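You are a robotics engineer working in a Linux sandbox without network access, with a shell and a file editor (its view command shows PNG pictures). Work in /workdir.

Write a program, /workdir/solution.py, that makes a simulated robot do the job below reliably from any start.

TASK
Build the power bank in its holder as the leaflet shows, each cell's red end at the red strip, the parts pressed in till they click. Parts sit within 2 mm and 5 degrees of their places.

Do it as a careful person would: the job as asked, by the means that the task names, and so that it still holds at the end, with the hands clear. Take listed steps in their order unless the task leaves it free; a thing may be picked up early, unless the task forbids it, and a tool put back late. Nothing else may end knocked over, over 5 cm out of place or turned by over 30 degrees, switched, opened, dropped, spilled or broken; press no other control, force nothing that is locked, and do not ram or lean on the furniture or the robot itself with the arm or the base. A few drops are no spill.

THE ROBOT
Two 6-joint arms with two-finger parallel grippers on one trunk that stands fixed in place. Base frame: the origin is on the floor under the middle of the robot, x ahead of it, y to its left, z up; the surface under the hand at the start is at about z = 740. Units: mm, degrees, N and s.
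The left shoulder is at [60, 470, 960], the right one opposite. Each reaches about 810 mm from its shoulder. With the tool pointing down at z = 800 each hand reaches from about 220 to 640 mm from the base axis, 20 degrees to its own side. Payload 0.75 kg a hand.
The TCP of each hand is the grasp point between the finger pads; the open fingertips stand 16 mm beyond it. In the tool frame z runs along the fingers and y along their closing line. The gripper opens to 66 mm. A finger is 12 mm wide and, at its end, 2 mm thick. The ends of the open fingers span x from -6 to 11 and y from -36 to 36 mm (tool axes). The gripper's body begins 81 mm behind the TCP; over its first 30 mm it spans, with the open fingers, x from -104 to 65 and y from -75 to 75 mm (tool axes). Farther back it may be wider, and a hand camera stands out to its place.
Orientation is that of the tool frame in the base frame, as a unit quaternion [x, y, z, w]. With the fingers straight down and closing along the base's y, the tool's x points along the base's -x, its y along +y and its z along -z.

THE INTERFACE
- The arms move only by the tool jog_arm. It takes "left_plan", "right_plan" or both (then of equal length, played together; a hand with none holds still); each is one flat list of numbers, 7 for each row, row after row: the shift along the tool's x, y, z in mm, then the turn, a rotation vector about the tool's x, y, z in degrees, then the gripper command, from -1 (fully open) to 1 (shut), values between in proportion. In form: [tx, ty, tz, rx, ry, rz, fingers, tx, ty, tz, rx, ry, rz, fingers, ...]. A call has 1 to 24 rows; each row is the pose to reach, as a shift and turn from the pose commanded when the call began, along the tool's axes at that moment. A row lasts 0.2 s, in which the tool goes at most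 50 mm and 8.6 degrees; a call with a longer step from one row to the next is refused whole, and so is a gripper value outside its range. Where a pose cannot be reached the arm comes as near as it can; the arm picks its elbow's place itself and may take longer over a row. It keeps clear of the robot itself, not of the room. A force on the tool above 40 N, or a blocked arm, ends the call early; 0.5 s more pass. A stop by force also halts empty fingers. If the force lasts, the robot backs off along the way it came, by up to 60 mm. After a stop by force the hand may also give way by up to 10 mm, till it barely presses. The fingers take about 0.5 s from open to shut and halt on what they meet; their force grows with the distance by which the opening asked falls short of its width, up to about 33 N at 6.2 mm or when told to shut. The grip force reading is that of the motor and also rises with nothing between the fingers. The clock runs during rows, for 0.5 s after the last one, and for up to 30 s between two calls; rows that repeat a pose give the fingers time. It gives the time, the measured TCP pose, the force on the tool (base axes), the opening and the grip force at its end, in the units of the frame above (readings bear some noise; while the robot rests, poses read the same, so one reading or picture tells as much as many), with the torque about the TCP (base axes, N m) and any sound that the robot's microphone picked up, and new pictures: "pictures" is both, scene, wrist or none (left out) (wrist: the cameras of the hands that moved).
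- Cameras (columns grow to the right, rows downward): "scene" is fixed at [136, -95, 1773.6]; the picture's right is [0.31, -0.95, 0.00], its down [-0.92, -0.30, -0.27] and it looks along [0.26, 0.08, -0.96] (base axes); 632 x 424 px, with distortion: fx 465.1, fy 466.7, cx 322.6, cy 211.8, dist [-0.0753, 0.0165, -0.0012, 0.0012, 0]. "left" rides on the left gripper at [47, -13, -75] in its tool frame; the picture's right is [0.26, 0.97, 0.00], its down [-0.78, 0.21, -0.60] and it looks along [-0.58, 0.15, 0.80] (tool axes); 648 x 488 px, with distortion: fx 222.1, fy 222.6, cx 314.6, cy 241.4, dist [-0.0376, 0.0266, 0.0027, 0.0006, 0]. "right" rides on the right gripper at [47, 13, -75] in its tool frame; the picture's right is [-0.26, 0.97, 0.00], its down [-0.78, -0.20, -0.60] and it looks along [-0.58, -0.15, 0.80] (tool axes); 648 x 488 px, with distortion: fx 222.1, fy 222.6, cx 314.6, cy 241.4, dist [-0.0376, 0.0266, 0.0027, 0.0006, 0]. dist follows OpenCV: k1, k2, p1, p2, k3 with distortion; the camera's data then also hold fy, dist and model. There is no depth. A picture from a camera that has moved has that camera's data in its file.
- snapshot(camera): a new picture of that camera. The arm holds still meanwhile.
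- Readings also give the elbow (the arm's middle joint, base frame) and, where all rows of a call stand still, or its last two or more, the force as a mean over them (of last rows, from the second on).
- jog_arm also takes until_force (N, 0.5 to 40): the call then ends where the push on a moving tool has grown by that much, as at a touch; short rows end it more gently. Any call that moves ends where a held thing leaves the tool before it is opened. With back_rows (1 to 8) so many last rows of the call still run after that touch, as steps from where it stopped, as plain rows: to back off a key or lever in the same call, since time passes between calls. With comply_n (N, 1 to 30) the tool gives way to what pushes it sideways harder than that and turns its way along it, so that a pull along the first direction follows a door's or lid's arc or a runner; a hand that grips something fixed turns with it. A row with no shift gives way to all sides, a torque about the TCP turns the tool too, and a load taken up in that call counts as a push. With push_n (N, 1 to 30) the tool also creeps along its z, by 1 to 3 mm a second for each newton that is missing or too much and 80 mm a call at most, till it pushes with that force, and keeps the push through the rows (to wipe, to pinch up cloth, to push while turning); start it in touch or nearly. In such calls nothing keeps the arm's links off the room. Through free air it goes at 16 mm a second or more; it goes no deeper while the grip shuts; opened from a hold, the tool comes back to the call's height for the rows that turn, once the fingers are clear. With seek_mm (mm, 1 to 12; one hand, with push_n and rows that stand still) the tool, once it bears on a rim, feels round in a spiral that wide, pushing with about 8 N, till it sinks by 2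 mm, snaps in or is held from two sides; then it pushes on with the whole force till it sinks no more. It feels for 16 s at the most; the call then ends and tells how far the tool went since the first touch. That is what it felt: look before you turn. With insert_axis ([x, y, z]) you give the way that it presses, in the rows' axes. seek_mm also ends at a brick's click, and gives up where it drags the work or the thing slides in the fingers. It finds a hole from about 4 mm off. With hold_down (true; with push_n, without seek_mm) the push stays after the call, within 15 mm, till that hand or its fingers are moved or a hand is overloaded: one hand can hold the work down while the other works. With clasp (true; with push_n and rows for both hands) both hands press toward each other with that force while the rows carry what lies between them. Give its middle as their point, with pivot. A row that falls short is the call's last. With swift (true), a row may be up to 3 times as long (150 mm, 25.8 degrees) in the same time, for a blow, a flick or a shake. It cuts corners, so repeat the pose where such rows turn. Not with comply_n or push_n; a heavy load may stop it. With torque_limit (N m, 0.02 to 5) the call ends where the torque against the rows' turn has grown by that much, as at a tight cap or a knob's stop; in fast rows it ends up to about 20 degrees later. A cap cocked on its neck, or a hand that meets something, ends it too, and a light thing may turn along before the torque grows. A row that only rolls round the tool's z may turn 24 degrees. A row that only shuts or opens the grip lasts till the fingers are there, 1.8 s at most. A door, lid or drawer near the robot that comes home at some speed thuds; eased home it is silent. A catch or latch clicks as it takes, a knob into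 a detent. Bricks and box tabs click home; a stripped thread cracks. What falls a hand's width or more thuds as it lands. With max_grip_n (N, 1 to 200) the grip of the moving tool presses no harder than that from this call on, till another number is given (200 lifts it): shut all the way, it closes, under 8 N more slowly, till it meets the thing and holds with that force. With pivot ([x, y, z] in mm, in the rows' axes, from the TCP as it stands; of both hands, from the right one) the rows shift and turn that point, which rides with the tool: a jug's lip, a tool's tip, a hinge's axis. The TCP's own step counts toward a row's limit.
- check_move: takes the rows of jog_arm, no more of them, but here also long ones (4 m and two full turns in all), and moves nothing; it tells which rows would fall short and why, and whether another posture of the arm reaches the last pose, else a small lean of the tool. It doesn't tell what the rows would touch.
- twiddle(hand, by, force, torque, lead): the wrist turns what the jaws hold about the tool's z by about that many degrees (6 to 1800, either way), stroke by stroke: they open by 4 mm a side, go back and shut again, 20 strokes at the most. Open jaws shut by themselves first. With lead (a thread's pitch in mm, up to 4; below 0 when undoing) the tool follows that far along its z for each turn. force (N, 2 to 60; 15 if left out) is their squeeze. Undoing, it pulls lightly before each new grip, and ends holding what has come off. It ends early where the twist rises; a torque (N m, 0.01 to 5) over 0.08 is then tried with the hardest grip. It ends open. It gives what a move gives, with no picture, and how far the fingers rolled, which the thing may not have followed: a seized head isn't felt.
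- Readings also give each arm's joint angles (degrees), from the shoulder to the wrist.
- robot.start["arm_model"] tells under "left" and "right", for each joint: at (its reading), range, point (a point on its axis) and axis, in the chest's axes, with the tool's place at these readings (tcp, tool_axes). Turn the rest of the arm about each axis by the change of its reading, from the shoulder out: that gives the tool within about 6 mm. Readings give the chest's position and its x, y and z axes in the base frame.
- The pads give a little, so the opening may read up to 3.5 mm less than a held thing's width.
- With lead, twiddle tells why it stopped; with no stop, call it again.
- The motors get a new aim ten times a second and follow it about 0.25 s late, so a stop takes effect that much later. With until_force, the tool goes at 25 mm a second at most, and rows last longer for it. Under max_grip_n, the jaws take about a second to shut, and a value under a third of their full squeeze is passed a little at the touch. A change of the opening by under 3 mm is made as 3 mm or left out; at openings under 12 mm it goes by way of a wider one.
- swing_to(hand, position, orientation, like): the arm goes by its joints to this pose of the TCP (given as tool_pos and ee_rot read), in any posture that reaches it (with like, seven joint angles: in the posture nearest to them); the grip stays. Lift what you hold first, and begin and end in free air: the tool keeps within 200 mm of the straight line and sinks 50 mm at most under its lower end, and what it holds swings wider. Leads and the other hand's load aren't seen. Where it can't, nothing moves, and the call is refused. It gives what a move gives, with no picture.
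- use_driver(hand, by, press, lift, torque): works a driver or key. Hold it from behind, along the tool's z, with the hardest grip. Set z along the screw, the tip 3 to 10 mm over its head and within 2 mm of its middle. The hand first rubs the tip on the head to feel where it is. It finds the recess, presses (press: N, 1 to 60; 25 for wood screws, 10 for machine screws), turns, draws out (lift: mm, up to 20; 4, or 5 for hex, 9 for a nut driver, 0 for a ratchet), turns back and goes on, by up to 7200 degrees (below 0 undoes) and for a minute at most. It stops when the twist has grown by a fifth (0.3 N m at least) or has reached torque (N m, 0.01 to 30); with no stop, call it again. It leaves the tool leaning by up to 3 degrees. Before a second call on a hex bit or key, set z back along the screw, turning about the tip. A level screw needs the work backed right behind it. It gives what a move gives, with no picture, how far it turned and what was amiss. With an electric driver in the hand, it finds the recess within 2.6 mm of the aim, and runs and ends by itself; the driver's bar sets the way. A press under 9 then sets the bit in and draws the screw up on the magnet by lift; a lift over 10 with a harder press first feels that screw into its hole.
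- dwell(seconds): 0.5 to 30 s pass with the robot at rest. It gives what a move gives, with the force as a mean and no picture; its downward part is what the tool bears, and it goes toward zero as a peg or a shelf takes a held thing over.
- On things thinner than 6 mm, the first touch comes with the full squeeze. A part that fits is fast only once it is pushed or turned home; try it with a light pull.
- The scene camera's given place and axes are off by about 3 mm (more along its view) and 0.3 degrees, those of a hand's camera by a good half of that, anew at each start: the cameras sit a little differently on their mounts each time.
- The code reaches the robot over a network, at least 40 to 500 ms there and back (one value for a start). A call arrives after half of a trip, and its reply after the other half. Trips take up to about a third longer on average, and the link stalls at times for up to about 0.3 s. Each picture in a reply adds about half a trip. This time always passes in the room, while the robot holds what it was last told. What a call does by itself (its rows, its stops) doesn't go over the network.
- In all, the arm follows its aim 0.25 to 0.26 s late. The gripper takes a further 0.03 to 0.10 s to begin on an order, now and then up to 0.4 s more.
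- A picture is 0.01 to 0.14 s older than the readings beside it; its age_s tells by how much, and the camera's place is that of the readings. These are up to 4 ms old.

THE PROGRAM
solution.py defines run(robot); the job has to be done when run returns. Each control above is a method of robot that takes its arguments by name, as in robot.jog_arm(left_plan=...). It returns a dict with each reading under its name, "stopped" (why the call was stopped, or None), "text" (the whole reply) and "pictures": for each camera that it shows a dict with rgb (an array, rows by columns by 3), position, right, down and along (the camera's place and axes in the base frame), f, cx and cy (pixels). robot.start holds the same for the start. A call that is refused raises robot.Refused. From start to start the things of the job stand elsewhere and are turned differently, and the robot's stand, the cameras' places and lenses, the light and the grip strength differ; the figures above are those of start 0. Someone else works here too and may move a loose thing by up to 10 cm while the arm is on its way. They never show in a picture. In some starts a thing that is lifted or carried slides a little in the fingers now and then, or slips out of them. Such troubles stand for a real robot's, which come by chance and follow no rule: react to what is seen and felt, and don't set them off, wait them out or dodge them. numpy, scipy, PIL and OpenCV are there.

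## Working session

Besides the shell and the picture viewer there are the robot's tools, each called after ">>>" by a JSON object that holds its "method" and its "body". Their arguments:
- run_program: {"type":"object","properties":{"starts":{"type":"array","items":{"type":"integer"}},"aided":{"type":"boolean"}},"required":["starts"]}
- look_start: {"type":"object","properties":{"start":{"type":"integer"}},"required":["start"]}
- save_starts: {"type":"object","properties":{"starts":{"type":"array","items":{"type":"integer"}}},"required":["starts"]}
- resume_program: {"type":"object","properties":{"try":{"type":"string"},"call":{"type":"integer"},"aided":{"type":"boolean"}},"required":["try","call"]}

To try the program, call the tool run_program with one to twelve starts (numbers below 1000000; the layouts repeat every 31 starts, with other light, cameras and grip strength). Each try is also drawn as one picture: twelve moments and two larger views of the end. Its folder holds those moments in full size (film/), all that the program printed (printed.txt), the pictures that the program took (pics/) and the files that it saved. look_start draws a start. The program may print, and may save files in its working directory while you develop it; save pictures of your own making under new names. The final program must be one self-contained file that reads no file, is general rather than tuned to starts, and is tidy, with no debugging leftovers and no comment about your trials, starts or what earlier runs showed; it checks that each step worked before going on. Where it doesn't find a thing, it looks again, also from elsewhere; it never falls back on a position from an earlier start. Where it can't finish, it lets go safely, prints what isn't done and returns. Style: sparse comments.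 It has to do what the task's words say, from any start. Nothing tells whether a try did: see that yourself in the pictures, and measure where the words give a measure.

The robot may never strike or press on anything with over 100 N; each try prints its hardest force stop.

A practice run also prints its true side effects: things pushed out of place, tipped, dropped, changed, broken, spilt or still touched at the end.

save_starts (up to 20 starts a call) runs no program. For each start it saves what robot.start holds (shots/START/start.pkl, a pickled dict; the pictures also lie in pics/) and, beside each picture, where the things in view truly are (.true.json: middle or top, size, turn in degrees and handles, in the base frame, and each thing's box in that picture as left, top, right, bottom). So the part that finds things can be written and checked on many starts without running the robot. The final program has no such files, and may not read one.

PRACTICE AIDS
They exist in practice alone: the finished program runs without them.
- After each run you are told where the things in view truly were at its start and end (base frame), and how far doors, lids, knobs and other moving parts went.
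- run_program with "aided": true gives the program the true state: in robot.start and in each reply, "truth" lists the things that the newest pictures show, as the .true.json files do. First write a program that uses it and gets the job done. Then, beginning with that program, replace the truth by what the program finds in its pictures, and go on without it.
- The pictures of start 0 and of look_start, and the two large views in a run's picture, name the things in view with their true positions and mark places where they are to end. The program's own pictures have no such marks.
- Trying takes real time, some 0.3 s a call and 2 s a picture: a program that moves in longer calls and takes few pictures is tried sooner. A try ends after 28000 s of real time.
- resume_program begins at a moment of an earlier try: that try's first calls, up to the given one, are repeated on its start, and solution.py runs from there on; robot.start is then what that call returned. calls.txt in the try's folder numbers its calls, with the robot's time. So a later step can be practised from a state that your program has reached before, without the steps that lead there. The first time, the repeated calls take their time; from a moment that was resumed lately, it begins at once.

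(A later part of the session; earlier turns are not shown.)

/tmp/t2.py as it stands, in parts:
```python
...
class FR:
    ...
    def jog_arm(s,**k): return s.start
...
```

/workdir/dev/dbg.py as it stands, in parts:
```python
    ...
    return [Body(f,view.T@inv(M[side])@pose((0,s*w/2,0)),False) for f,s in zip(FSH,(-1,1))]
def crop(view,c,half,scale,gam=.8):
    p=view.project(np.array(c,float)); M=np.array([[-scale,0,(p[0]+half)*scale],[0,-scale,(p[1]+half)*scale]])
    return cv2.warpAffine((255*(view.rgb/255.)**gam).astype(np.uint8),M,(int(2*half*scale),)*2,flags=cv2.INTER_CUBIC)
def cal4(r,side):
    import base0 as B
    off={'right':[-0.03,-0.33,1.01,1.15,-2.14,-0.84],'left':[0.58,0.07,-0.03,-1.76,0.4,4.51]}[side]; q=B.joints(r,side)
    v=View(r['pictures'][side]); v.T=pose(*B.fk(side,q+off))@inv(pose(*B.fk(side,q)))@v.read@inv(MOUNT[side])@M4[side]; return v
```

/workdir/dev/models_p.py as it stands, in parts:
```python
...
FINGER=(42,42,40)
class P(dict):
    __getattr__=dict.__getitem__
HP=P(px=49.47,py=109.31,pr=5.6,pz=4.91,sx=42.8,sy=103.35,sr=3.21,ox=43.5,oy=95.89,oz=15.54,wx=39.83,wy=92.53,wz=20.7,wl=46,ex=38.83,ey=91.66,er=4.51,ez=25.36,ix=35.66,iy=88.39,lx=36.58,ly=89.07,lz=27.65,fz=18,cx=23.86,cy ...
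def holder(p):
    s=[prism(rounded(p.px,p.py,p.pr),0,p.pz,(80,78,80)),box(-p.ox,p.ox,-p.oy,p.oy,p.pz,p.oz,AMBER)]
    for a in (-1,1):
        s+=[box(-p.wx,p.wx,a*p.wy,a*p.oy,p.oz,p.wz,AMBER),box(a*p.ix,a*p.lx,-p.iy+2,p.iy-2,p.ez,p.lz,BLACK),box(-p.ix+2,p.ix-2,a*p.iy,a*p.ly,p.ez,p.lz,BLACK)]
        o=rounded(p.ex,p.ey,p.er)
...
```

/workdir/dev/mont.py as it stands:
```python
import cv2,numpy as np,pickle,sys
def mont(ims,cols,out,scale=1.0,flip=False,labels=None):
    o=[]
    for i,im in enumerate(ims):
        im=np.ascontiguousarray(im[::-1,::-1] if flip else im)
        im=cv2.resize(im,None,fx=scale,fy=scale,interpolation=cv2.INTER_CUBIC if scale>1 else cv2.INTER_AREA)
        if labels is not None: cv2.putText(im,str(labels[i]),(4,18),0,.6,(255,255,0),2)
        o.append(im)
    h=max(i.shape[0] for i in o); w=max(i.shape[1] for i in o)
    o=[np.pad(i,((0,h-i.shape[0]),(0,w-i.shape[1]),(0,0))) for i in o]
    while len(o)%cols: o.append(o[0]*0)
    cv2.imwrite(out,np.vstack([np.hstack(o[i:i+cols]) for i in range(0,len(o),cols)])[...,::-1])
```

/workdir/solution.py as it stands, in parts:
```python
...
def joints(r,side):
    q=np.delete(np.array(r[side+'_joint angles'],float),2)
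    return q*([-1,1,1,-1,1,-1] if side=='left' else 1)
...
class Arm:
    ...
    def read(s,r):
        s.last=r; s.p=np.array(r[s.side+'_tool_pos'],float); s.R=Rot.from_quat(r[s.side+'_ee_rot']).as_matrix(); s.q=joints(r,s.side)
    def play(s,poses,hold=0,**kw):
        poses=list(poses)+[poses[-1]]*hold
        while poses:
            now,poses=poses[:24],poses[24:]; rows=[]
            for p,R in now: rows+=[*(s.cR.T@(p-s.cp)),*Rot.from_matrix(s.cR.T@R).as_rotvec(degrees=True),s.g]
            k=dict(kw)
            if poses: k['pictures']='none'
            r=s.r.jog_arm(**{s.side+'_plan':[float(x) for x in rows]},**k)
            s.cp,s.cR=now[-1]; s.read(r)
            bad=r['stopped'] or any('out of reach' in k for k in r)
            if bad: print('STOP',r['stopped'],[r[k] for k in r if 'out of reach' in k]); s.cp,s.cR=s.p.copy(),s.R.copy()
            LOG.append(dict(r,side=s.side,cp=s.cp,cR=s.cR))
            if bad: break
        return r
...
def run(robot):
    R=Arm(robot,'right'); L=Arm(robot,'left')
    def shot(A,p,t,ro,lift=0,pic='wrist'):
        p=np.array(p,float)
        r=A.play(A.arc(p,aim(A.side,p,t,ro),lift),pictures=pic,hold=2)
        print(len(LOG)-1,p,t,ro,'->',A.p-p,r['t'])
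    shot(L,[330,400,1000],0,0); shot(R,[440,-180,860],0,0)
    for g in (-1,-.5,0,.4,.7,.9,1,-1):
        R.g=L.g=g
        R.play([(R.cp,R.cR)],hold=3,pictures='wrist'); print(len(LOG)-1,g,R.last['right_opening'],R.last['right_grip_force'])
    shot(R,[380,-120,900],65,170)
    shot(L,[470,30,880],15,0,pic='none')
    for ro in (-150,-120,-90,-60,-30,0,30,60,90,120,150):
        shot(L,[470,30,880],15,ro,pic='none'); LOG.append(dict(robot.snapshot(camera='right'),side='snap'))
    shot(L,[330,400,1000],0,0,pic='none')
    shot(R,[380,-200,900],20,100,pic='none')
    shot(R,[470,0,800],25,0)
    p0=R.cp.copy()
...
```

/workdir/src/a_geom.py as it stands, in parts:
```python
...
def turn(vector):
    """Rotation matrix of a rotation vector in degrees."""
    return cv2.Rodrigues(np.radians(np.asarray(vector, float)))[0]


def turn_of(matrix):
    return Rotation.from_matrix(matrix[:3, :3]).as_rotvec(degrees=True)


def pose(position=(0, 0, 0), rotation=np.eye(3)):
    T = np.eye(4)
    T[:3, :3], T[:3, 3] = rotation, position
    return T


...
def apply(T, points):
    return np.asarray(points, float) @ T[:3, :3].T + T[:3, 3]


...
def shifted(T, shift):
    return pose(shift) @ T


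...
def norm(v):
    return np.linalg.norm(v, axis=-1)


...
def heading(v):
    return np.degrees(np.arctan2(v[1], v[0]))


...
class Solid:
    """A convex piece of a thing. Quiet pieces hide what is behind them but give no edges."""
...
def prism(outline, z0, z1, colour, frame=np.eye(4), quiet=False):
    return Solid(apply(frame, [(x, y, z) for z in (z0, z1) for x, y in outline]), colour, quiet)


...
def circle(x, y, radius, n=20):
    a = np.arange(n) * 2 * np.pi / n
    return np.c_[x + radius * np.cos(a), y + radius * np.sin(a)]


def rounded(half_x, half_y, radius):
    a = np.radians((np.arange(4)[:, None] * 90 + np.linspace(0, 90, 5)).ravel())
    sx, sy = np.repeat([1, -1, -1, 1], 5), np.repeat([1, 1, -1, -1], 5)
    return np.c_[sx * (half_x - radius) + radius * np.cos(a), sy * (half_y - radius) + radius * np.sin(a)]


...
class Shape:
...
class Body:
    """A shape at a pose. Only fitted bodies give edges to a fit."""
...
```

View /workdir/v/a.png

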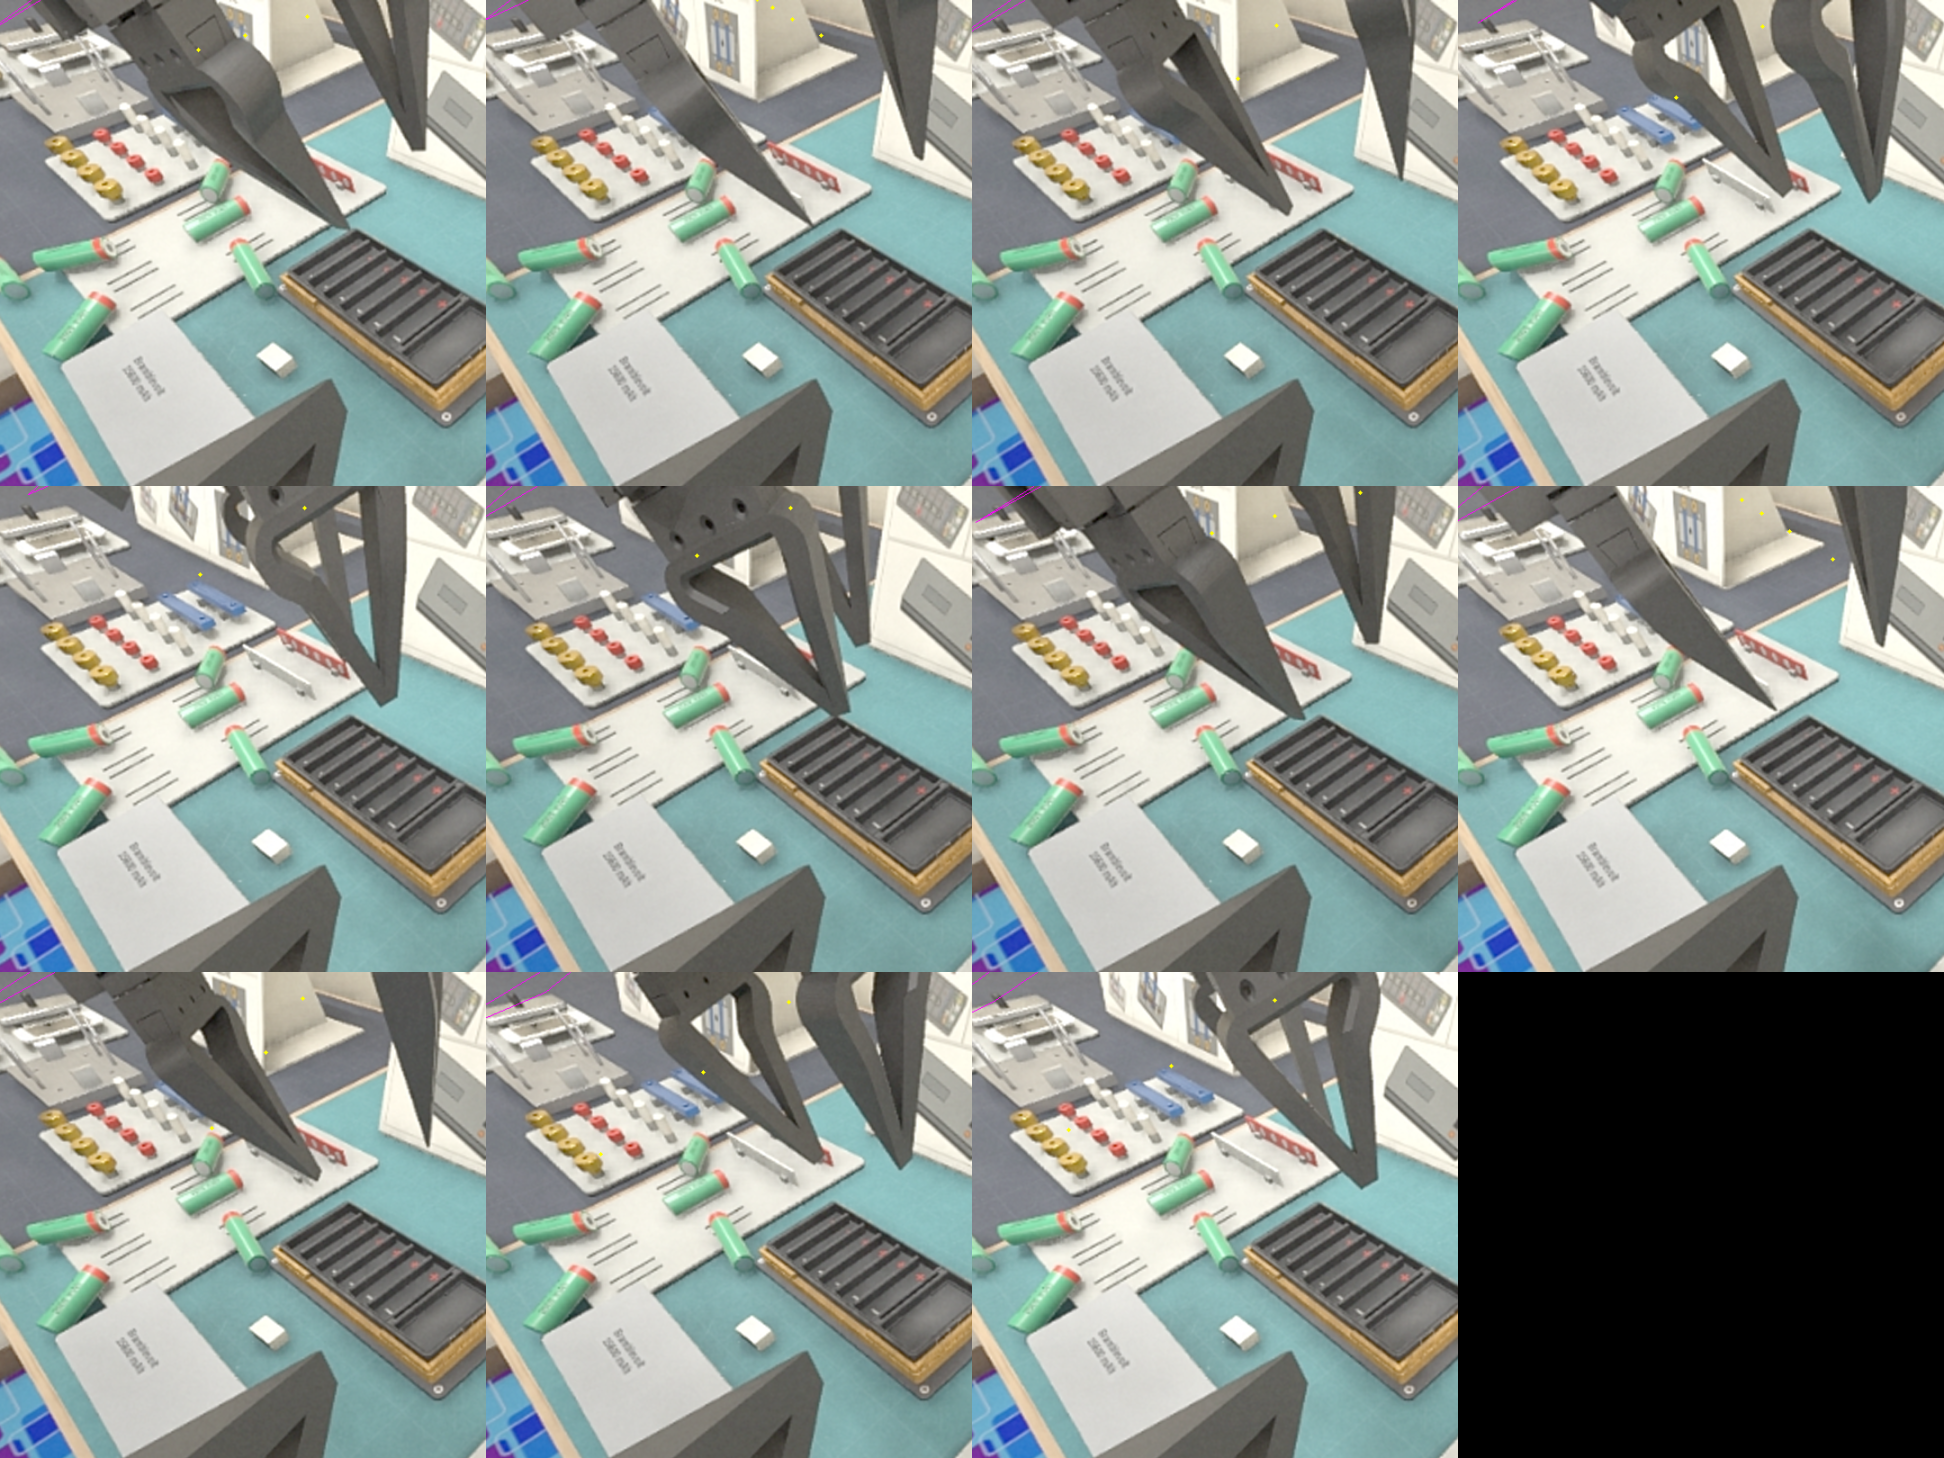

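```bash
cd /workdir; cat > src/b_models.py <<'E'


# ---------------------------------------------------------------- the things of the job

MAT, PALE, BLACK, AMBER, INK = (75, 135, 135), (190, 188, 178), (72, 70, 70), (200, 140, 60), (35, 36, 36)
GREEN, CREAM, STEEL, BLUE, RED = (55, 125, 70), (235, 228, 205), (180, 178, 180), (70, 90, 160), (215, 70, 60)
MINT, YELLOW, ORANGE, WHITE = (80, 165, 110), (235, 205, 65), (225, 130, 55), (240, 238, 228)
SIDEWAYS = pose(rotation=turn(Y * 90))
SIDES = (-1, 1)
FLOOR = 18.0
BAYS = 75.7 - 22 * np.arange(6)
SLOT, POCKET = -49.3, -70.9
SOCKETS = {'torch': (26.4, -4.15, 5.3, 6.4), 'gauge': (0.0, 7.6, 13.45, 5.8), 'button': (-25.2, 7.07, 4.8, 4.8)}


def holder_shape():
    """The holder with the lower shell in it; the origin is on the table and the charger's pocket toward -y."""
    shell = rounded(38.85, 91.7, 4.5)
    s = [prism(rounded(49.5, 109.3, 5.6), 0, 4.9, BLACK), box(-43.5, 43.5, -95.9, 95.9, 4.9, 15.5, AMBER),
         prism(shell, 15.5, FLOOR, BLACK), box(-30.1, 30.1, SLOT - 1.9, SLOT + 1.9, FLOOR, FLOOR + 0.1, INK)]
    for a in SIDES:
        s += [box(-39.8, 39.8, a * 92.5, a * 95.9, 15.5, 20.7, AMBER),
              prism([p for p in shell if a * p[0] > 35.7] + [(a * 35.66, b * 91.3) for b in SIDES], FLOOR, 25.4, BLACK),
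              prism([(b * x, a * y) for b in SIDES for x, y in ((35.66, 88.4), (35.66, 91.3), (34.3, 91.7))], FLOOR, 25.4, BLACK),
              box(a * 35.66, a * 36.6, -86.4, 86.4, 25.4, 27.65, BLACK), box(-33.7, 33.7, a * 88.4, a * 89.1, 25.4, 27.65, BLACK),
              box(-35.66, 35.66, SLOT + a * 1.9, SLOT + a * 4, FLOOR, 27.45, BLACK),
              box(a * 30.1, a * 35.66, SLOT - 1.9, SLOT + 1.9, FLOOR, 27.45, BLACK),
              box(a * 33.35, a * 34.7, POCKET - 16.55, POCKET + 16.55, FLOOR, 20, BLACK)]
        for b in SIDES:
            s += [prism(circle(a * 42.8, b * 103.35, 3.2, 12), 4.9, 5, WHITE),
                  box(a * 39.8, a * 43.5, b * 46, b * 95.9, 15.5, 20.7, AMBER),
                  box(a * 15, a * 33.35, POCKET + b * 15.2, POCKET + b * 16.55, FLOOR, 20, BLACK)]
    for y in BAYS:
        s += [box(20.35, 27.35, y - 1, y + 1, FLOOR, FLOOR + 0.05, RED), box(22.85, 24.85, y - 3.5, y + 3.5, FLOOR, FLOOR + 0.06, RED),
              box(-24.75, -23, y - 3.55, y + 3.55, FLOOR, FLOOR + 0.05, PALE), box(-32.55, 32.55, y + 9.5, y + 12.5, FLOOR, 26.3, BLACK)]
    return Shape(s)


def charger_shape():
    s = [box(-33, 33, -15, 15, 0, 2.5, GREEN), box(-29.1, -21.5, -11.9, -4.3, 2.5, 5.5, (105, 100, 102))]
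    s += [box(a * 4.75, a * 17.45, -14.8, -0.85, 2.5, 8, STEEL) for a in SIDES]
    return Shape(s + [wall for socket in SOCKETS.values() for wall in rim(*socket, 1.3, 2.5, 4.6, CREAM)])


def guard_shape():
    return Shape([box(-30, 30, -1.4, 1.4, 0, 17, BLUE)] +
                 [box(x - 2.55, x + 2.55, -1.5, 1.5, 10.6, 15.5, (55, 55, 58)) for x in (-18, -9, 9, 18)] +
                 [box(x - 1.1, x + 1.1, -1.5, 1.5, 1.6, 5.6, (190, 160, 100)) for x in range(-12, 13, 6)])


def strip_shape(colour):
    return Shape([box(-65, 65, -1, 1, 0, 17, colour)] +
                 [prism(circle(x, 9, 4.5, 12), -1.2, 1.2, STEEL, pose(rotation=turn(X * 90))) for x in range(-55, 56, 22)])


def cell_shape():
    return Shape([prism(circle(0, 0, radius, n), a, b, colour, SIDEWAYS) for radius, n, a, b, colour in (
        (9, 24, -32.4, 24.5, MINT), (9, 24, 24.5, 32, RED), (7, 16, -32.5, -32.4, STEEL), (7, 16, 32, 32.1, PALE))])


def lid_shape():
    return Shape([prism(rounded(39, 92, 5.3), 0, 13, STEEL), prism(circle(-25.1, -63.9, 5, 16), 13, 13.1, ORANGE),
                  prism(circle(26.3, -75, 4.1, 16), 13, 13.1, WHITE), box(-13, 13, -69.3, -57.5, 13, 13.1, INK)])


def finger_shape(side):
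    """One finger in the tool's frame when the gripper is shut."""
    def section(z, x0, x1, y0, y1):
        return [(x, side * y, z) for x in (x0, x1) for y in (y0, y1)]
    middle, knee = section(-38, -21.75, 18.5, 5.45, 25.55), section(-58, -27, 27, 7.6, 37.6)
    return Shape([Solid(section(16, -2.2, 7.7, 0, 1.9) + middle, INK),
                  Solid(middle + section(-49, -27, 27, 6.8, 36.8) + knee, INK, True),
                  Solid(section(-58, -19, 19, 7.6, 40) + section(-85, -19, 19, 9, 40), INK, True)])


SHAPES = {'holder': holder_shape(), 'charger': charger_shape(), 'guard': guard_shape(), 'cell': cell_shape(), 'lid': lid_shape(),
          'red strip': strip_shape(RED), 'white strip': strip_shape(WHITE),
          'gauge': Shape([box(-13, 13, -5.5, 5.5, 0, 15.7, CREAM), box(-13, 13, -5.5, 5.5, 15.7, 16, INK)]),
          'torch': Shape([box(-5, 5, -6, 6, 0, 14, YELLOW), prism(circle(0, 0, 4, 12), 14, 14.1, PALE)]),
          'button': Shape([prism(circle(0, 0, 4.5), 0, 16, ORANGE), prism(circle(0, 0, 3.8), 16, 17, ORANGE)])}
FINGERS = [finger_shape(side) for side in SIDES]
E
cat > src/d_arm.py <<'E'


# ---------------------------------------------------------------- the arms

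UPPER, KINK, FORE, HAND = 305.85, 11.227, 300.0, 199.8
MOUNTS = {'left': pose((47.08, -12.48, -75.46), turn((-31.173, -23.963, 72.406))),
          'right': pose((46.97, 12.46, -76.13), turn((-25.712, -33.354, 100.766)))}
LOWEST, HIGHEST = np.array([-120, -60, 30, -110, 10, -170]), np.array([120, 67, 160, 110, 115, 170])
STIFFNESS = np.array([0.75, 4.6, 3.96, 1.36, 0.65, 0.18])  # N m for each degree
ERROR_SIZES = np.r_[1, 1.5, 1.5, 3, 3, 3, 1e-3, 0.15, 0.3, 0.5, 0.7, 1e-3, 1, 1, 1.5]
TIP = np.array([2.75, 0, 16])
OPEN = 66.0


class Setback(Exception):
    """A step did not work and has to be tried anew."""


def spin(axis, degrees):
    c, s = np.cos(np.radians(degrees)), np.sin(np.radians(degrees))
    i, j = (axis + 1) % 3, (axis + 2) % 3
    R = np.zeros(np.shape(degrees) + (3, 3))
    R[..., axis, axis], R[..., i, i], R[..., j, j], R[..., j, i], R[..., i, j] = 1, c, c, s, -s
    return R


def linkage(shoulder, q):
    """A point on each joint's axis, the axes and the tool's pose, for one or many rows of joint angles."""
    q = np.moveaxis(np.asarray(q, float), -1, 0)
    waist = spin(2, q[0])
    elbow = shoulder + UPPER * (waist @ spin(1, q[1] + KINK))[..., 2]
    fore = waist @ spin(1, q[1] + q[2]) @ spin(2, q[3])
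    wrist = elbow + FORE * fore[..., 2]
    T = np.zeros(q.shape[1:] + (4, 4))
    T[..., :3, :3] = fore @ spin(1, q[4]) @ spin(2, q[5])
    T[..., :3, 3], T[..., 3, 3] = wrist + HAND * T[..., :3, 2], 1
    points = np.stack(np.broadcast_arrays(shoulder, shoulder, elbow, wrist, wrist, wrist), -2)
    axes = np.stack([waist[..., 2], waist[..., 1], waist[..., 1], fore[..., 2], fore[..., 1], T[..., :3, 2]], -2)
    return points, axes, T


def angles(shoulder, T):
    """The joint angles for one or many poses of the tool; beyond its reach the arm is straight."""
    w = T[..., :3, 3] - HAND * T[..., :3, 2] - shoulder
    d = norm(w)
    waist, slope = np.degrees(np.arctan2(w[..., 1], w[..., 0])), np.degrees(np.arccos(w[..., 2] / d))
    upper = slope - np.degrees(np.arccos(np.clip((UPPER ** 2 + d * d - FORE ** 2) / (2 * UPPER * d), -1, 1)))
    fore = slope + np.degrees(np.arccos(np.clip((FORE ** 2 + d * d - UPPER ** 2) / (2 * FORE * d), -1, 1)))
    M = np.swapaxes(spin(2, waist) @ spin(1, fore), -1, -2) @ T[..., :3, :3]
    wrist = np.degrees([np.arctan2(M[..., 1, 2], M[..., 0, 2]), np.arccos(np.clip(M[..., 2, 2], -1, 1)),
                        np.arctan2(M[..., 2, 1], -M[..., 2, 0])])
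    return np.stack([waist, upper - KINK, fore - upper + KINK, *wrist], -1)


def weight_torques(points, axes, T):
    elbow, wrist = points[..., 2, :], points[..., 3, :]
    masses = ((0.8, (points[..., 0, :] + elbow) / 2, 1), (0.75, (elbow + wrist) / 2, 2), (1.0, T[..., :3, :] @ (15, 0, -120, 1), 5))
    return sum((np.cross(at[..., None, :] - points, -0.0098 * kg * Z) * axes).sum(-1) * (np.arange(6) <= last)
               for kg, at, last in masses)


class Arm:
    """One arm: where it truly is, and how far its aim must lead for its sticky joints to follow."""

    def __init__(self, robot, side):
        self.robot, self.side = robot, side
        self.sign = 1 if side == 'left' else -1
        self.shoulder = np.array([60, 470 * self.sign, 960.0])
        self.mount, self.error = MOUNTS[side], np.zeros(len(ERROR_SIZES))
        self.play = np.c_[np.zeros(6), (0.4, 0.7, 0.5, 0.2, 0.25, 0.45)]
        self.play_doubt = np.tile(np.diag([0.3, 0.15]) ** 2, (6, 1, 1))
        self.read(robot.start)
        self.aim, self.grip, self.held = self.q, OPEN, None

    def read(self, reply):
        self.reply, self.opening = reply, reply[self.side + '_opening']
        self.force = np.array(reply[self.side + '_wrist_force'], float)
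        q = np.delete(np.array(reply[self.side + '_joint angles'], float), 2) * (-self.sign, 1, 1, -self.sign, 1, -self.sign)
        points, axes, T = linkage(self.shoulder, q)
        R = Rotation.from_quat(reply[self.side + '_ee_rot']).as_matrix()
        J = np.r_[np.radians(np.cross(axes, T[:3, 3] - points).T), 1.5 * axes.T, 1.5 * np.eye(6)]
        miss = np.r_[reply[self.side + '_tool_pos'] - T[:3, 3], 1.5 * turn_of(R @ T[:3, :3].T), np.zeros(6)]
        self.q = q + np.linalg.lstsq(J, miss, rcond=None)[0]

    def tool_at(self, q, error=None):
        e = self.error if error is None else error
        bent = q + e[:6] + e[6:12] * weight_torques(*linkage(self.shoulder, q))
        return linkage(self.shoulder, bent)[2] @ pose(e[12:])

    def joints_for(self, T):
        bent = angles(self.shoulder, T @ pose(-self.error[12:]))
        q = bent - self.error[:6]
        return q - self.error[6:12] * weight_torques(*linkage(self.shoulder, q))

    @property
    def tool(self):
        return self.tool_at(self.q)

    def fingers(self, T, fitted=False):
        return [Body(shape, T @ pose(Y * side * np.clip(self.opening, 0, OPEN) / 2), fitted) for shape, side in zip(FINGERS, SIDES)]

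    def sag(self, q):
        return self.play[:, 0] + (0, -1, -0.35, 0, 0.3, 0) + (0, 0.145, 0, 0, 0.5, 0) * weight_torques(*linkage(self.shoulder, q))

    def leads(self, path, force=np.zeros(3), share=1.0):
        """Aims that take the joints along a path and make the fingertips push with a force, and each joint's last way."""
        path = np.vstack([self.q, path])
        ways = np.sign(np.diff(path, axis=0)) * (np.abs(path[-1] - self.q) + np.ptp(path, axis=0) > 0.02)
        ways = np.vstack([ways[0], ways])
        points, axes, T = linkage(self.shoulder, path)
        torques = (np.cross(apply_all(T, TIP)[:, None] - points, np.reshape(force, (-1, 1, 3)) / 1000) * axes).sum(-1)
        return path - self.sag(path) + ways * self.play[:, 1] * share + torques / STIFFNESS, ways[-1]

    def learn(self, before, aim, ways):
        """Takes in how far each joint fell short of its aim in a free move."""
        travel = np.abs(self.q - before)
        drift = 0.03 + 0.01 * min(travel[:5].sum(), 25)
        miss = self.q - aim - self.sag(self.q) + ways * self.play[:, 1]
        for j in range(6):
            P = self.play_doubt[j] = self.play_doubt[j] + np.diag([drift, 0.01 + drift / 5]) ** 2
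            h = np.array([1, -ways[j]])
            if ways[j]:
                gain = P @ h / (h @ P @ h + 0.04 ** 2)
                self.play[j] += gain * np.clip(miss[j], -1, 1)
                self.play_doubt[j] = P - np.outer(gain, h @ P)
        self.play[:, 1] = np.clip(self.play[:, 1], 0.03, 1.3)

    def move(self, path, pictures='none', free=True, wait=2):
        move({self: path}, pictures, free, wait)


def apply_all(T, point):
    return T[..., :3, :3] @ point + T[..., :3, 3]


def send(aims, pictures='none'):
    """Plays rows of joint aims for one arm or both, cut up so that the robot accepts them."""
    arms = list(aims)
    rows = np.stack([np.vstack([arm.aim, aims[arm]]) for arm in arms], 1)
    poses = [linkage(arm.shoulder, rows[:, k])[2] for k, arm in enumerate(arms)]
    steps = np.max([[max(np.divide(gap(A, B), (46, 8.2))) for A, B in zip(P, P[1:])] for P in poses], 0)
    rows = np.vstack([np.linspace(a, b, int(n) + 2)[1:] for a, b, n in zip(rows, rows[1:], steps)])
    for start in range(0, len(rows), 24):
        now, plans = rows[start:start + 24], {}
        for k, arm in enumerate(arms):
            relative = inv(linkage(arm.shoulder, arm.aim)[2]) @ linkage(arm.shoulder, now[:, k])[2]
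            fingers = 1 - 2 * arm.grip / OPEN
            plans[arm.side + '_plan'] = [float(v) for T in relative for v in (*T[:3, 3], *turn_of(T), fingers)]
        reply = arms[0].robot.jog_arm(**plans, pictures=pictures if start + 24 >= len(rows) else 'none')
        cut = reply['stopped'] or next((key for key in reply if 'out of reach' in key), None)
        for k, arm in enumerate(arms):
            arm.read(reply)
            arm.aim = arm.q if cut else now[-1, k]
        if cut:
            raise Setback(cut)
    return reply


def move(paths, pictures='none', free=True, wait=2):
    """Takes arms along their joint paths and leaves each joint at rest in the middle of its play."""
    before, aims, ways = {arm: arm.q for arm in paths}, {}, {}
    for arm, path in paths.items():
        path = np.reshape(path, (-1, 6))
        lead, ways[arm] = arm.leads(path)
        aims[arm] = np.vstack([lead] + [lead[-1]] * wait + [path[-1] - arm.sag(path[-1])])
    reply = send(aims, pictures)
    for arm in paths:
        if free:
            arm.learn(before[arm], aims[arm][-2], ways[arm])
    return reply
E
cat > dev/build.py <<'E'
"""python dev/build.py [extra dev files...]: concatenates src/ and the extras into solution.py"""
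import glob,sys
open('/workdir/solution.py','w').write(''.join(open(f).read() for f in sorted(glob.glob('/workdir/src/*.py'))+sys.argv[1:]))
E
cat > dev/rec.py <<'E'


import pickle, time, os
np.set_printoptions(precision=2, suppress=True, linewidth=200)
LOG = []
class Rec:
    def __init__(s, r): s.r = r; s.start = r.start; s.Refused = r.Refused; LOG.append(('start', {}, r.start))
    def __getattr__(s, n):
        def f(**k):
            x = getattr(s.r, n)(**k); LOG.append((n, k, x)); return x
        return f
def dump(**k): pickle.dump(dict(k, log=LOG), open('log.pkl', 'wb'))
DOWN = np.diag([-1., 1., -1.])
def aimed(arm, p, tilt, roll=0, az=0):
    R = turn(Z * (heading(np.array(p) - arm.shoulder) + az)) @ turn(-Y * tilt) @ DOWN @ turn(Z * (roll + az))
    return pose(np.array(p) - R @ TIP, R)
def go(arm, T, pictures='none', lift=0):
    q = arm.joints_for(T) if np.ndim(T) == 2 else np.array(T, float)
    assert ((q > LOWEST) & (q < HIGHEST)).all(), q
    n = int(max(np.abs(q - arm.q).max(), norm(turn_of(inv(arm.tool) @ arm.tool_at(q)))) / 7) + 1
    u = np.linspace(0, 1, n + 1)[1:, None]
    return move({arm: arm.q + (q - arm.q) * u - np.sin(np.pi * u) * lift * np.array([0, 1, 0, 0, 0, 0])}, pictures)
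E
cat > dev/e2.py <<'E'
def run(robot):
    robot = Rec(robot); L, R = Arm(robot, 'left'), Arm(robot, 'right'); OBS = []; FINE = []
    H = [t for t in robot.start['truth'] if t['name'] == 'red contact strip'][0]['centre']; H = np.array([485 if H[0] < 610 else 535, round((H[1] - 250) / 50) * 50 + 15, 0.])
    rng = np.random.default_rng(0)
    try:
        for A, B in ((R, L), (L, R)):
            go(B, (0, -10, 120, 0, 60, 0)); go(A, (-A.sign * 40, 10, 100, 0, 50, 0))
            for g in (0, 20, 40, 66):
                A.grip = g; r = move({A: A.q}, 'wrist', wait=3); OBS.append(('f', A.side, A.q, len(LOG) - 1))
            n = 0
            while n < 22:
                p = H + (rng.uniform(-40, 20), rng.uniform(-70, 70), rng.uniform(810, 880)); T = aimed(A, p, rng.uniform(5, 40), -150 + n * 14, rng.uniform(-50, 50)); q = A.joints_for(T)
                if not ((q > LOWEST + 5) & (q < HIGHEST - 3)).all() or apply(T, (-104, 0, -81))[2] < 810: continue
                go(A, T, 'wrist', 2); n += 1; OBS.append(('h', A.side, A.q, len(LOG) - 1))
            for k, tilt in enumerate((15, 35)):
                T0 = aimed(A, H + (0, 0, 810), tilt + (10 if A is R else 0), 100)
                go(A, T0)
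                for j in range(8):
                    T = shifted(T0, rng.normal(size=3) * 3); E = []
                    for it in range(4):
                        q = A.joints_for(T); q0 = A.q; move({A: q}); E.append(apply(A.tool, TIP) - apply(T, TIP)); FINE.append((A.side, q0, q, A.q, A.play.copy()))
                    print(A.side, k, *E)
                print(A.play.T, q)
        go(L, (0, -10, 120, 0, 60, 0)); go(R, aimed(R, (400, -230, 960), 55, 170))
        for ro in (-150, -105, -60, -15, 30, 75, 120, 165):
            go(L, aimed(L, (440, 60, 830), 10, ro)); robot.snapshot(camera='right'); OBS.append(('o', L.q, R.q, len(LOG) - 1))
        go(L, (0, -10, 120, 0, 60, 0))
    finally:
        dump(obs=OBS, fine=FINE, H=H)
E
python dev/build.py dev/rec.py dev/e2.py; python -c "
import solution as s,numpy as np,pickle
class R: start=pickle.load(open('shots/4/start.pkl','rb'))
a=s.Arm(R,'left'); print(a.q,a.joints_for(a.tool),a.tool[:3,3],R.start['left_tool_pos'],a.leads([a.q+1],[0,0,-10]))
print(s.Arm(R,'right').joints_for(s.aimed(s.Arm(R,'right'),(400,-230,960),55,170)))
l=pickle.load(open('runs/005_start4/log.pkl','rb')); print(str(l[3]['truth'])[:300])"
```

```text
[-25.49   0.9   91.13   0.05  88.97 -25.34] [-25.49   0.9   91.13   0.05  88.97 -25.34] [ 385.57  315.02 1048.59] [385.6, 315.0, 1048.6] (array([[-25.09,   2.62,  92.72,   0.26,  88.89, -24.89],
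       [-24.09,   3.6 ,  93.69,   1.23,  89.74, -23.89]]), array([1., 1., 1., 1., 1., 1.]))
[ 35.1  -11.02 138.92 178.14   2.9   -8.21]
[{'name': 'red contact strip', 'centre': [578.0, 300.0, 754.0], 'size': [130.0, 2.0, 17.0], 'yaw': -90.0, 'tilt': 0, 'foot_top_z': [746.0, 763.0]}, {'name': 'white contact strip', 'centre': [532.0, 300.0, 754.0], 'size': [130.0, 2.0, 17.0], 'yaw': -90.0, 'tilt': 0, 'foot_top_z': [746.0, 763.0]}, {'n
```

```bash
cd /workdir; sed -i 's/aimed(R, (400, -230, 960), 55, 170)/aimed(R, (420, -170, 900), 40, 0, 15)/; s/aimed(L, (440, 60, 830), 10, ro)/aimed(L, (450, 60, 810), 10, ro)/' dev/e2.py; python dev/build.py dev/rec.py dev/e2.py; python -c "
import solution as s,numpy as np,pickle
class R: start=pickle.load(open('shots/4/start.pkl','rb'))
a=s.Arm(R,'right');print(a.joints_for(s.aimed(a,(420,-170,900),40,0,15)))
for t in (25,45): print(a.joints_for(s.aimed(a,(535,15,810),t,100)))
a=s.Arm(R,'left')
for t in (15,35): print(a.joints_for(s.aimed(a,(535,15,810),t,100)))
print(a.joints_for(s.aimed(a,(450,60,810),10,165)))"; sed -i 's/for k, tilt in enumerate((15, 35)):/for k, tilt in enumerate((25, 40)):/; s/tilt + (10 if A is R else 0)/tilt + (5 if A is R else 0)/' dev/e2.py;  python dev/build.py dev/rec.py dev/e2.py
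```

```text
[ 33.69   7.89 119.44  43.34  19.72 -43.09]
[45.33 60.94 38.33  0.14 55.73 99.68]
[45.3  49.08 70.75  0.8  15.17 99.02]
[-44.03  69.14  19.49   0.07  76.37  99.73]
[-44.06  48.09  67.5    0.34  29.41  99.47]
[-46.51  43.26  69.41   0.02  57.33 164.91]
```

>>> {"method": "run_program", "body": {"starts": [2], "aided": true}}

```text
start 2: the program ran to its end; ended at 404 s after 213 calls; force stops 0; side effects: none; picture: runs/008_start2/film.png
truly, at the start (base frame, mm): red contact strip middle [659.0, 247.0, 754.0], turned -90.0 degrees; white contact strip middle [613.0, 247.0, 754.0], turned -90.0 degrees; protection board middle [656.0, -185.0, 754.0], turned -93.0 degrees; round cell middle [400.0, 313.0, 755.0], turned 149.0 degrees; round cell middle [467.0, 223.0, 757.0], turned 153.0 degrees; round cell middle [331.0, 217.0, 749.0], turned -171.0 degrees; round cell middle [535.0, 302.0, 755.0], turned -90.0 degrees; round cell middle [534.0, 248.0, 755.0], turned -90.0 degrees; round cell middle [547.0, 165.0, 755.0], turned 79.0 degrees; charger board middle [625.0, -267.0, 759.0], turned -96.0 degrees; charge gauge middle [409.0, -277.0, 745.0], turned -107.0 degrees; power button middle [553.0, -198.0, 750.0], turned 138.0 degrees; torch module middle [544.0, -158.0, 751.0], turned -173.0 degrees; upper shell middle [359.0, 29.0, 767.0], turned -95.0 degrees; parts board middle [359.0, 29.0, 756.0], turned -93.0 degrees; lower shell middle [535.0, 15.0, 762.0], turned -90.0 degrees
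truly, at the end (base frame, mm): red contact strip middle [659.0, 247.0, 754.0], turned -90.0 degrees; white contact strip middle [613.0, 247.0, 754.0], turned -90.0 degrees; protection board middle [656.0, -185.0, 754.0], turned -93.0 degrees; round cell middle [400.0, 313.0, 755.0], turned 149.0 degrees; round cell middle [467.0, 223.0, 757.0], turned 153.0 degrees; round cell middle [331.0, 217.0, 749.0], turned -171.0 degrees; round cell middle [534.0, 248.0, 755.0], turned -90.0 degrees; round cell middle [547.0, 165.0, 755.0], turned 79.0 degrees; charger board middle [625.0, -267.0, 759.0], turned -96.0 degrees; charge gauge middle [409.0, -277.0, 745.0], turned -107.0 degrees; power button middle [553.0, -198.0, 750.0], turned 138.0 degrees; torch module middle [544.0, -158.0, 751.0], turned -173.0 degrees; upper shell middle [359.0, 29.0, 767.0], turned -95.0 degrees; thumb nut middle [450.0, 445.0, 758.0], turned -90.0 degrees; thumb nut middle [450.0, 495.0, 758.0], turned -90.0 degrees; thumb nut middle [450.0, 395.0, 758.0], turned -90.0 degrees
 -0.07]
 [ 0.29  0.78  0.21  0.05  0.25  0.03]] [45.44 55.54 51.26  0.12 43.19 99.78]
right 1 [-1.08 -2.56 -0.21] [-1.12 -0.45 -1.85] [2.89 1.55 3.84] [-0.51 -0.51 -0.57]
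right 1 [-1.22  0.2  -2.29] [-0.35  0.86  2.52] [-0.23 -1.67 -1.14] [ 0.97 -1.48 -1.79]
right 1 [-0.   -0.48  0.97] [1.49 0.72 0.69] [-0.2   0.55  0.45] [-0.95  0.51 -0.53]
right 1 [0.31 0.05 0.75] [-0.32 -0.6  -1.34] [ 1.44 -0.56  0.54] [-0.14  0.79  0.85]
right 1 [-1.5   0.44 -0.06] [-0.1  -0.25 -0.49] [0.28 0.62 1.66] [0.03 0.16 1.04]
right 1 [-1.26 -0.35 -1.2 ] [ 0.44 -0.2  -1.18] [-0.55 -0.08 -1.74] [0.06 0.37 0.11]
right 1 [ 1.06 -0.36 -1.17] [ 0.71 -0.26  0.8 ] [-0.29  1.33  0.89] [-0.26 -0.79 -0.52]
right 1 [0.9  2.01 2.49] [-1.56 -0.05  0.23] [-0.54 -1.3   0.09] [-0.09  0.14 -0.57]
[[ 0.08  0.1   0.15  0.79 -0.1  -0.49]
 [ 0.34  0.86  0.46  0.05  0.03  0.03]] [ 45.6   48.29  71.38  -0.    15.33 100.  ]
left 0 [ 0.34 -0.96 -0.81] [0.04 0.11 0.22] [-0.99  1.57 -0.26] [-0.26  0.27 -0.66]
left 0 [0.24 0.44 2.84] [ 0.29 -0.14  0.13] [ 0.36 -0.81 -0.95] [0.51 0.48 1.66]
left 0 [0.62 2.1  0.45] [ 0.94 -0.75 -0.19] [-0.58 -0.17 -0.63] [-0.57 -0.54  0.08]
left 0 [-0.83 -1.39 -1.38] [-0.44  0.61 -1.33] [-0.65 -0.48  1.37] [-1.29  0.04 -0.95]
left 0 [ 1.82  0.26 -0.99] [ 0.44  0.45 -1.04] [ 0.54 -1.06  1.39] [-0.6   0.37 -0.47]
left 0 [-0.8  -3.47  1.79] [ 1.12  2.74 -0.64] [-0.46  1.24  0.02] [-0.5   0.73  0.91]
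left 0 [-0.53 -0.84 -1.92] [-0.13  0.06 -0.37] [-0.63  1.29 -1.31] [-0.49 -0.26  0.5 ]
left 0 [0.08 1.15 0.99] [ 1.01 -0.42 -1.15] [ 0.07  0.01 -2.19] [-0.98 -0.43  0.51]
[[-0.02  0.67 -0.15  0.46  0.03 -0.11]
 [ 0.29  0.88  0.2   0.06  0.05  0.14]] [-44.4   53.95  51.87   0.35  49.19  99.2 ]
left 1 [ 0.98 -0.74  1.11] [-1.07 -0.51  0.22] [-0.88  1.64 -2.56] [ 0.3  -0.29 -0.34]
left 1 [-0.32  0.62 -1.38] [0.68 0.79 0.41] [-0.61  0.5  -0.34] [ 0.37 -0.04  0.73]
left 1 [-1.26  2.67 -2.45] [ 1.95 -0.54  1.33] [-0.73 -0.11  0.45] [ 0.55 -0.44  0.15]
left 1 [ 1.8  -1.82  0.66] [-0.61 -1.2  -0.61] [-1.72 -0.09  0.05] [-0.52  1.46 -0.34]
left 1 [1.06 1.73 1.49] [-1.25  0.61 -2.41] [-0.1   0.1  -0.26] [-0.5  -0.66  0.15]
left 1 [1.11 1.4  0.04] [-1.61 -1.35 -0.43] [-1.61 -1.02 -1.3 ] [ 1.03 -1.71  0.94]
left 1 [3.01 1.66 2.26] [-3.14 -1.92 -1.69] [ 0.71 -1.03  2.96] [-0.47 -0.53  0.78]
left 1 [ 0.98  0.87 -1.17] [ 0.45 -0.    0.24] [0.37 0.18 0.22] [-1.35  0.22 -0.87]
[[-0.04  0.41  0.04  1.   -0.22 -0.75]
 [ 0.27  0.82  0.38  0.03  0.07  0.03]] [-44.1   46.11  73.92   0.63  19.97  99.15]
```

```bash
cd /workdir; cat > dev/pre.py <<'E'
import glob as _g
for _f in sorted(_g.glob('/workdir/src/*.py'))+['/workdir/dev/dbg.py']: exec(compile(open(_f).read(),_f,'exec'))
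E
python - <<'E'
s=open('/workdir/dev/dbg.py').read(); i=s.index("MOUNT={"); j=s.index("def crop"); k=s.index("def cal4")
open('/workdir/dev/dbg.py','w').write(s[:i]+s[j:k]+'''class P(dict):
    __getattr__=dict.__getitem__
def load(run): return pickle.load(open(_g.glob(f'/workdir/runs/{run}_*/log.pkl')[0],'rb'))
def arm_of(reply,side):
    class R: start=reply
    return Arm(R,side)
''')
E
cat > /tmp/a1.py <<'E'
exec(open('/workdir/dev/pre.py').read())
D=load('008'); log=D['log']
aim={s:arm_of(log[0][2],s).q for s in ('left','right')}; T={s:linkage(arm_of(log[0][2],s).shoulder,aim[s])[2] for s in aim}; n=0
for i,(name,k,r) in enumerate(log):
    if name!='jog_arm': continue
    for s in aim:
        if s+'_plan' not in k: continue
        a=arm_of(r,s); rows=np.reshape(k[s+'_plan'],(-1,7)); U=np.array([angles(a.shoulder,T[s]@pose(x[:3],turn(x[3:6]))) for x in rows]); T[s]=T[s]@pose(rows[-1,:3],turn(rows[-1,3:6]))
        if 33<i<56: print(i,len(rows),'over',a.q-U[-2],'rest',a.q-U[-1],'dq',a.q-last,r['stopped'] or '')
        last=a.q
print(log[40][2]['text'])
E
python /tmp/a1.py
```

```text
34 5 over [-0.39  1.77 -1.21  0.47  0.69 -0.11] rest [-0.14  0.94 -0.67  0.43  0.47 -0.51] dq [ 0.01 -0.27  1.05  0.03 -0.71 -0.43] 
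35 5 over [-0.19  1.45 -0.6   0.46 -0.1  -0.45] rest [ 0.08  0.63 -0.06  0.42  0.08 -0.15] dq [ 0.9  -0.92  1.33 -0.49 -0.21  1.41] 
36 5 over [ 0.21 -0.28  0.14  0.32  0.52 -0.16] rest [-0.04  0.51 -0.34  0.32  0.85 -0.42] dq [-0.23  0.1  -0.7  -0.1   1.11 -0.4 ] 
37 5 over [-0.3  -0.14 -1.38  0.41  1.44 -0.76] rest [-0.07  0.72 -0.94  0.45  1.19 -0.55] dq [ 0.    0.33 -0.54  0.13  0.   -0.02] 
38 5 over [-0.34  1.61 -1.02  0.5   0.71 -0.56] rest [-0.09  0.78 -0.4   0.46  0.28 -0.29] dq [ 0.01  0.    0.86 -0.01 -1.19  0.37] 
39 5 over [ 0.42 -0.21  0.13  0.08  0.62  0.4 ] rest [ 0.17  0.66 -0.46  0.12  0.29  0.15] dq [-0.17  2.05 -1.65 -0.01 -0.4  -0.29] 
40 5 over [ 0.4  -0.25  0.04  0.11  0.17  0.49] rest [ 0.09  0.63 -0.56  0.22  0.47  0.13] dq [-0.23  0.02 -0.12  0.31  0.37 -0.36] 
41 5 over [ 0.08 -0.17 -0.76  0.33  0.89  0.27] rest [ 0.08  0.72 -0.17  0.44  0.62 -0.1 ] dq [-0.02  0.13  0.44  0.23  0.08 -0.32] 
42 5 over [ 0.07  1.64  0.05  0.62  0.94 -0.36] rest [ 0.07  0.75 -0.43  0.53  0.62 -0.01] dq [-0.01 -0.01 -0.44 -0.02 -0.1   0.18] 
43 5 over [ 0.25  1.67 -0.93  0.55  0.01  0.18] rest [-0.06  0.76 -0.47  0.4   0.34 -0.17] dq [-0.17 -1.53  0.84 -0.2   0.35 -0.23] 
44 5 over [-0.46  1.67 -1.    0.45  0.64 -0.45] rest [-0.18  0.76 -0.53  0.6   1.03 -0.13] dq [-0.01 -0.03 -0.    0.23  0.82  0.14] 
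45 5 over [-0.44  1.67 -1.01  0.16  0.43 -0.25] rest [-0.09  0.76 -0.53  0.07  0.12  0.07] dq [ 0.17 -0.01  0.05 -0.63 -1.22  0.21] 
46 5 over [-0.08  0.73 -0.58  0.3   0.3  -0.13] rest [-0.08  0.73 -0.09  0.33  0.43 -0.42] dq [ 0.01 -0.03  0.46  0.51  0.66 -0.61] 
47 5 over [-0.36  1.67 -0.97  0.51  0.71 -0.53] rest [-0.01  0.76 -0.53  0.48  0.59 -0.34] dq [ 0.27 -0.59  0.22 -0.04 -0.15  0.6 ] 
48 5 over [ 0.15  0.74 -0.76  0.69  0.64 -0.61] rest [-0.18  0.74 -0.29  0.62  0.47 -0.4 ] dq [-0.22 -0.02  0.39  0.05 -0.2  -0.  ] 
49 5 over [-0.4  -0.05 -0.25  0.23  0.08 -0.28] rest [-0.11  0.86 -0.71  0.13  0.24 -0.06] dq [ 0.14  0.12 -0.49 -0.61 -0.22  0.4 ] 
50 5 over [-0.09  1.48 -0.5   0.32  0.14  0.  ] rest [-0.09  0.6  -0.17  0.38  0.36 -0.19] dq [ 0.03 -0.33  0.73  0.47  0.26 -0.3 ] 
51 5 over [ 0.37  1.58  0.11  0.28 -0.01  0.19] rest [ 0.08  0.76 -0.13  0.31  0.21 -0.  ] dq [-0.02 -0.01 -0.06  0.02  0.05 -0.07] 
52 5 over [ 0.22  1.58 -0.39  0.27  0.28 -0.1 ] rest [-0.11  0.75 -0.68  0.31  0.52 -0.32] dq [-0.31 -0.04 -0.65  0.01  0.38 -0.41] 
53 5 over [-0.41  1.56 -0.95  0.31  0.97 -0.46] rest [-0.1   0.73 -0.72  0.36  0.76 -0.27] dq [ 0.08 -0.04  0.2   0.05  0.11  0.17] 
54 5 over [-0.29 -0.05 -0.46  0.08  0.46 -0.05] rest [ 0.04  0.78 -0.17  0.04  0.13  0.16] dq [ 0.15  0.06  0.67 -0.34 -0.8   0.45] 
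55 5 over [-0.45 -0.03 -0.47  0.24  0.22 -0.21] rest [-0.14  0.79 -0.7   0.21  0.47 -0.06] dq [ 0.25  0.65 -1.47 -0.02  0.62  0.24] 
t: 87.8
left_tool_pos: [381.6, 468.2, 962.5]
left_ee_rot: [-0.001, 0.997, -0.005, 0.082]
left_wrist_force: [0.1, -0.1, -0.5]
left_ft_torque: [0.01, 0.0, 0.06]
left_opening: 66.0
left_grip_force: 0.0
left_joint angles: [0.0, -9.7, 0.0, 120.4, 0.7, 59.9, -0.2]
left_elbow: [68.1, 470.0, 1266.2]
right_tool_pos: [533.1, 9.0, 813.4]
right_ee_rot: [0.443, 0.858, 0.247, 0.077]
right_wrist_force: [5.6, 6.1, 0.3]
right_ft_torque: [-0.11, 0.07, -0.01]
right_opening: 66.0
right_grip_force: 0.0
right_joint angles: [45.3, 57.6, 0.0, 48.7, 0.2, 43.7, 99.7]
right_elbow: [260.9, -266.9, 1070.0]
right joints allow a turn about the tool's z of: [70.0, -270.0]
chest position: [-0.2, 0.1, 960.1]
chest axes: [[1.0, 0.0, 0.0], [0.0, 1.0, 0.0], [0.0, 0.0, 1.0]]
```

```bash
cd /workdir; cat > dev/e3.py <<'E'
def run(robot):
    robot = Rec(robot); L, R = Arm(robot, 'left'), Arm(robot, 'right')
    rng = np.random.default_rng(0); A = R
    try:
        go(L, (0, -10, 120, 0, 60, 0))
        for q0 in ((45, 53, 52, 0, 43, 100), (45, 43, 72, 20, 20, 60)):
            q0 = np.array(q0, float); go(A, q0)
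            for name, dith, n in (('none', np.zeros(6), 3), ('waist', (.35, 0, 0, 0, 0, 0), 2), ('waist', (.35, 0, 0, 0, 0, 0), 4), ('roll', (0, 0, 0, 0, 0, 1.5), 3), ('shoulder', (0, .7, 0, 0, 0, 0), 3)):
                E = []
                for k in range(13):
                    s = (-1) ** k * np.array([1, 1, -1, 1, 1, 1]); u = q0 + s * (np.array([.5, 1.1, .9, .6, .6, .8]) + rng.uniform(0, .3, 6))
                    send({A: np.array([u] + [u - s * dith, u] * n + [u])}); E.append(A.q - u)
                E = np.array(E[1:]); print(name, n, 'sd', np.hypot(E[::2].std(0), E[1::2].std(0)) / 1.3, 'half', (E[::2].mean(0) - E[1::2].mean(0)) / 2, 'mid', E.mean(0))
    finally:
        dump()
E
python dev/build.py dev/rec.py dev/e3.py
```

```text
(no output)
```

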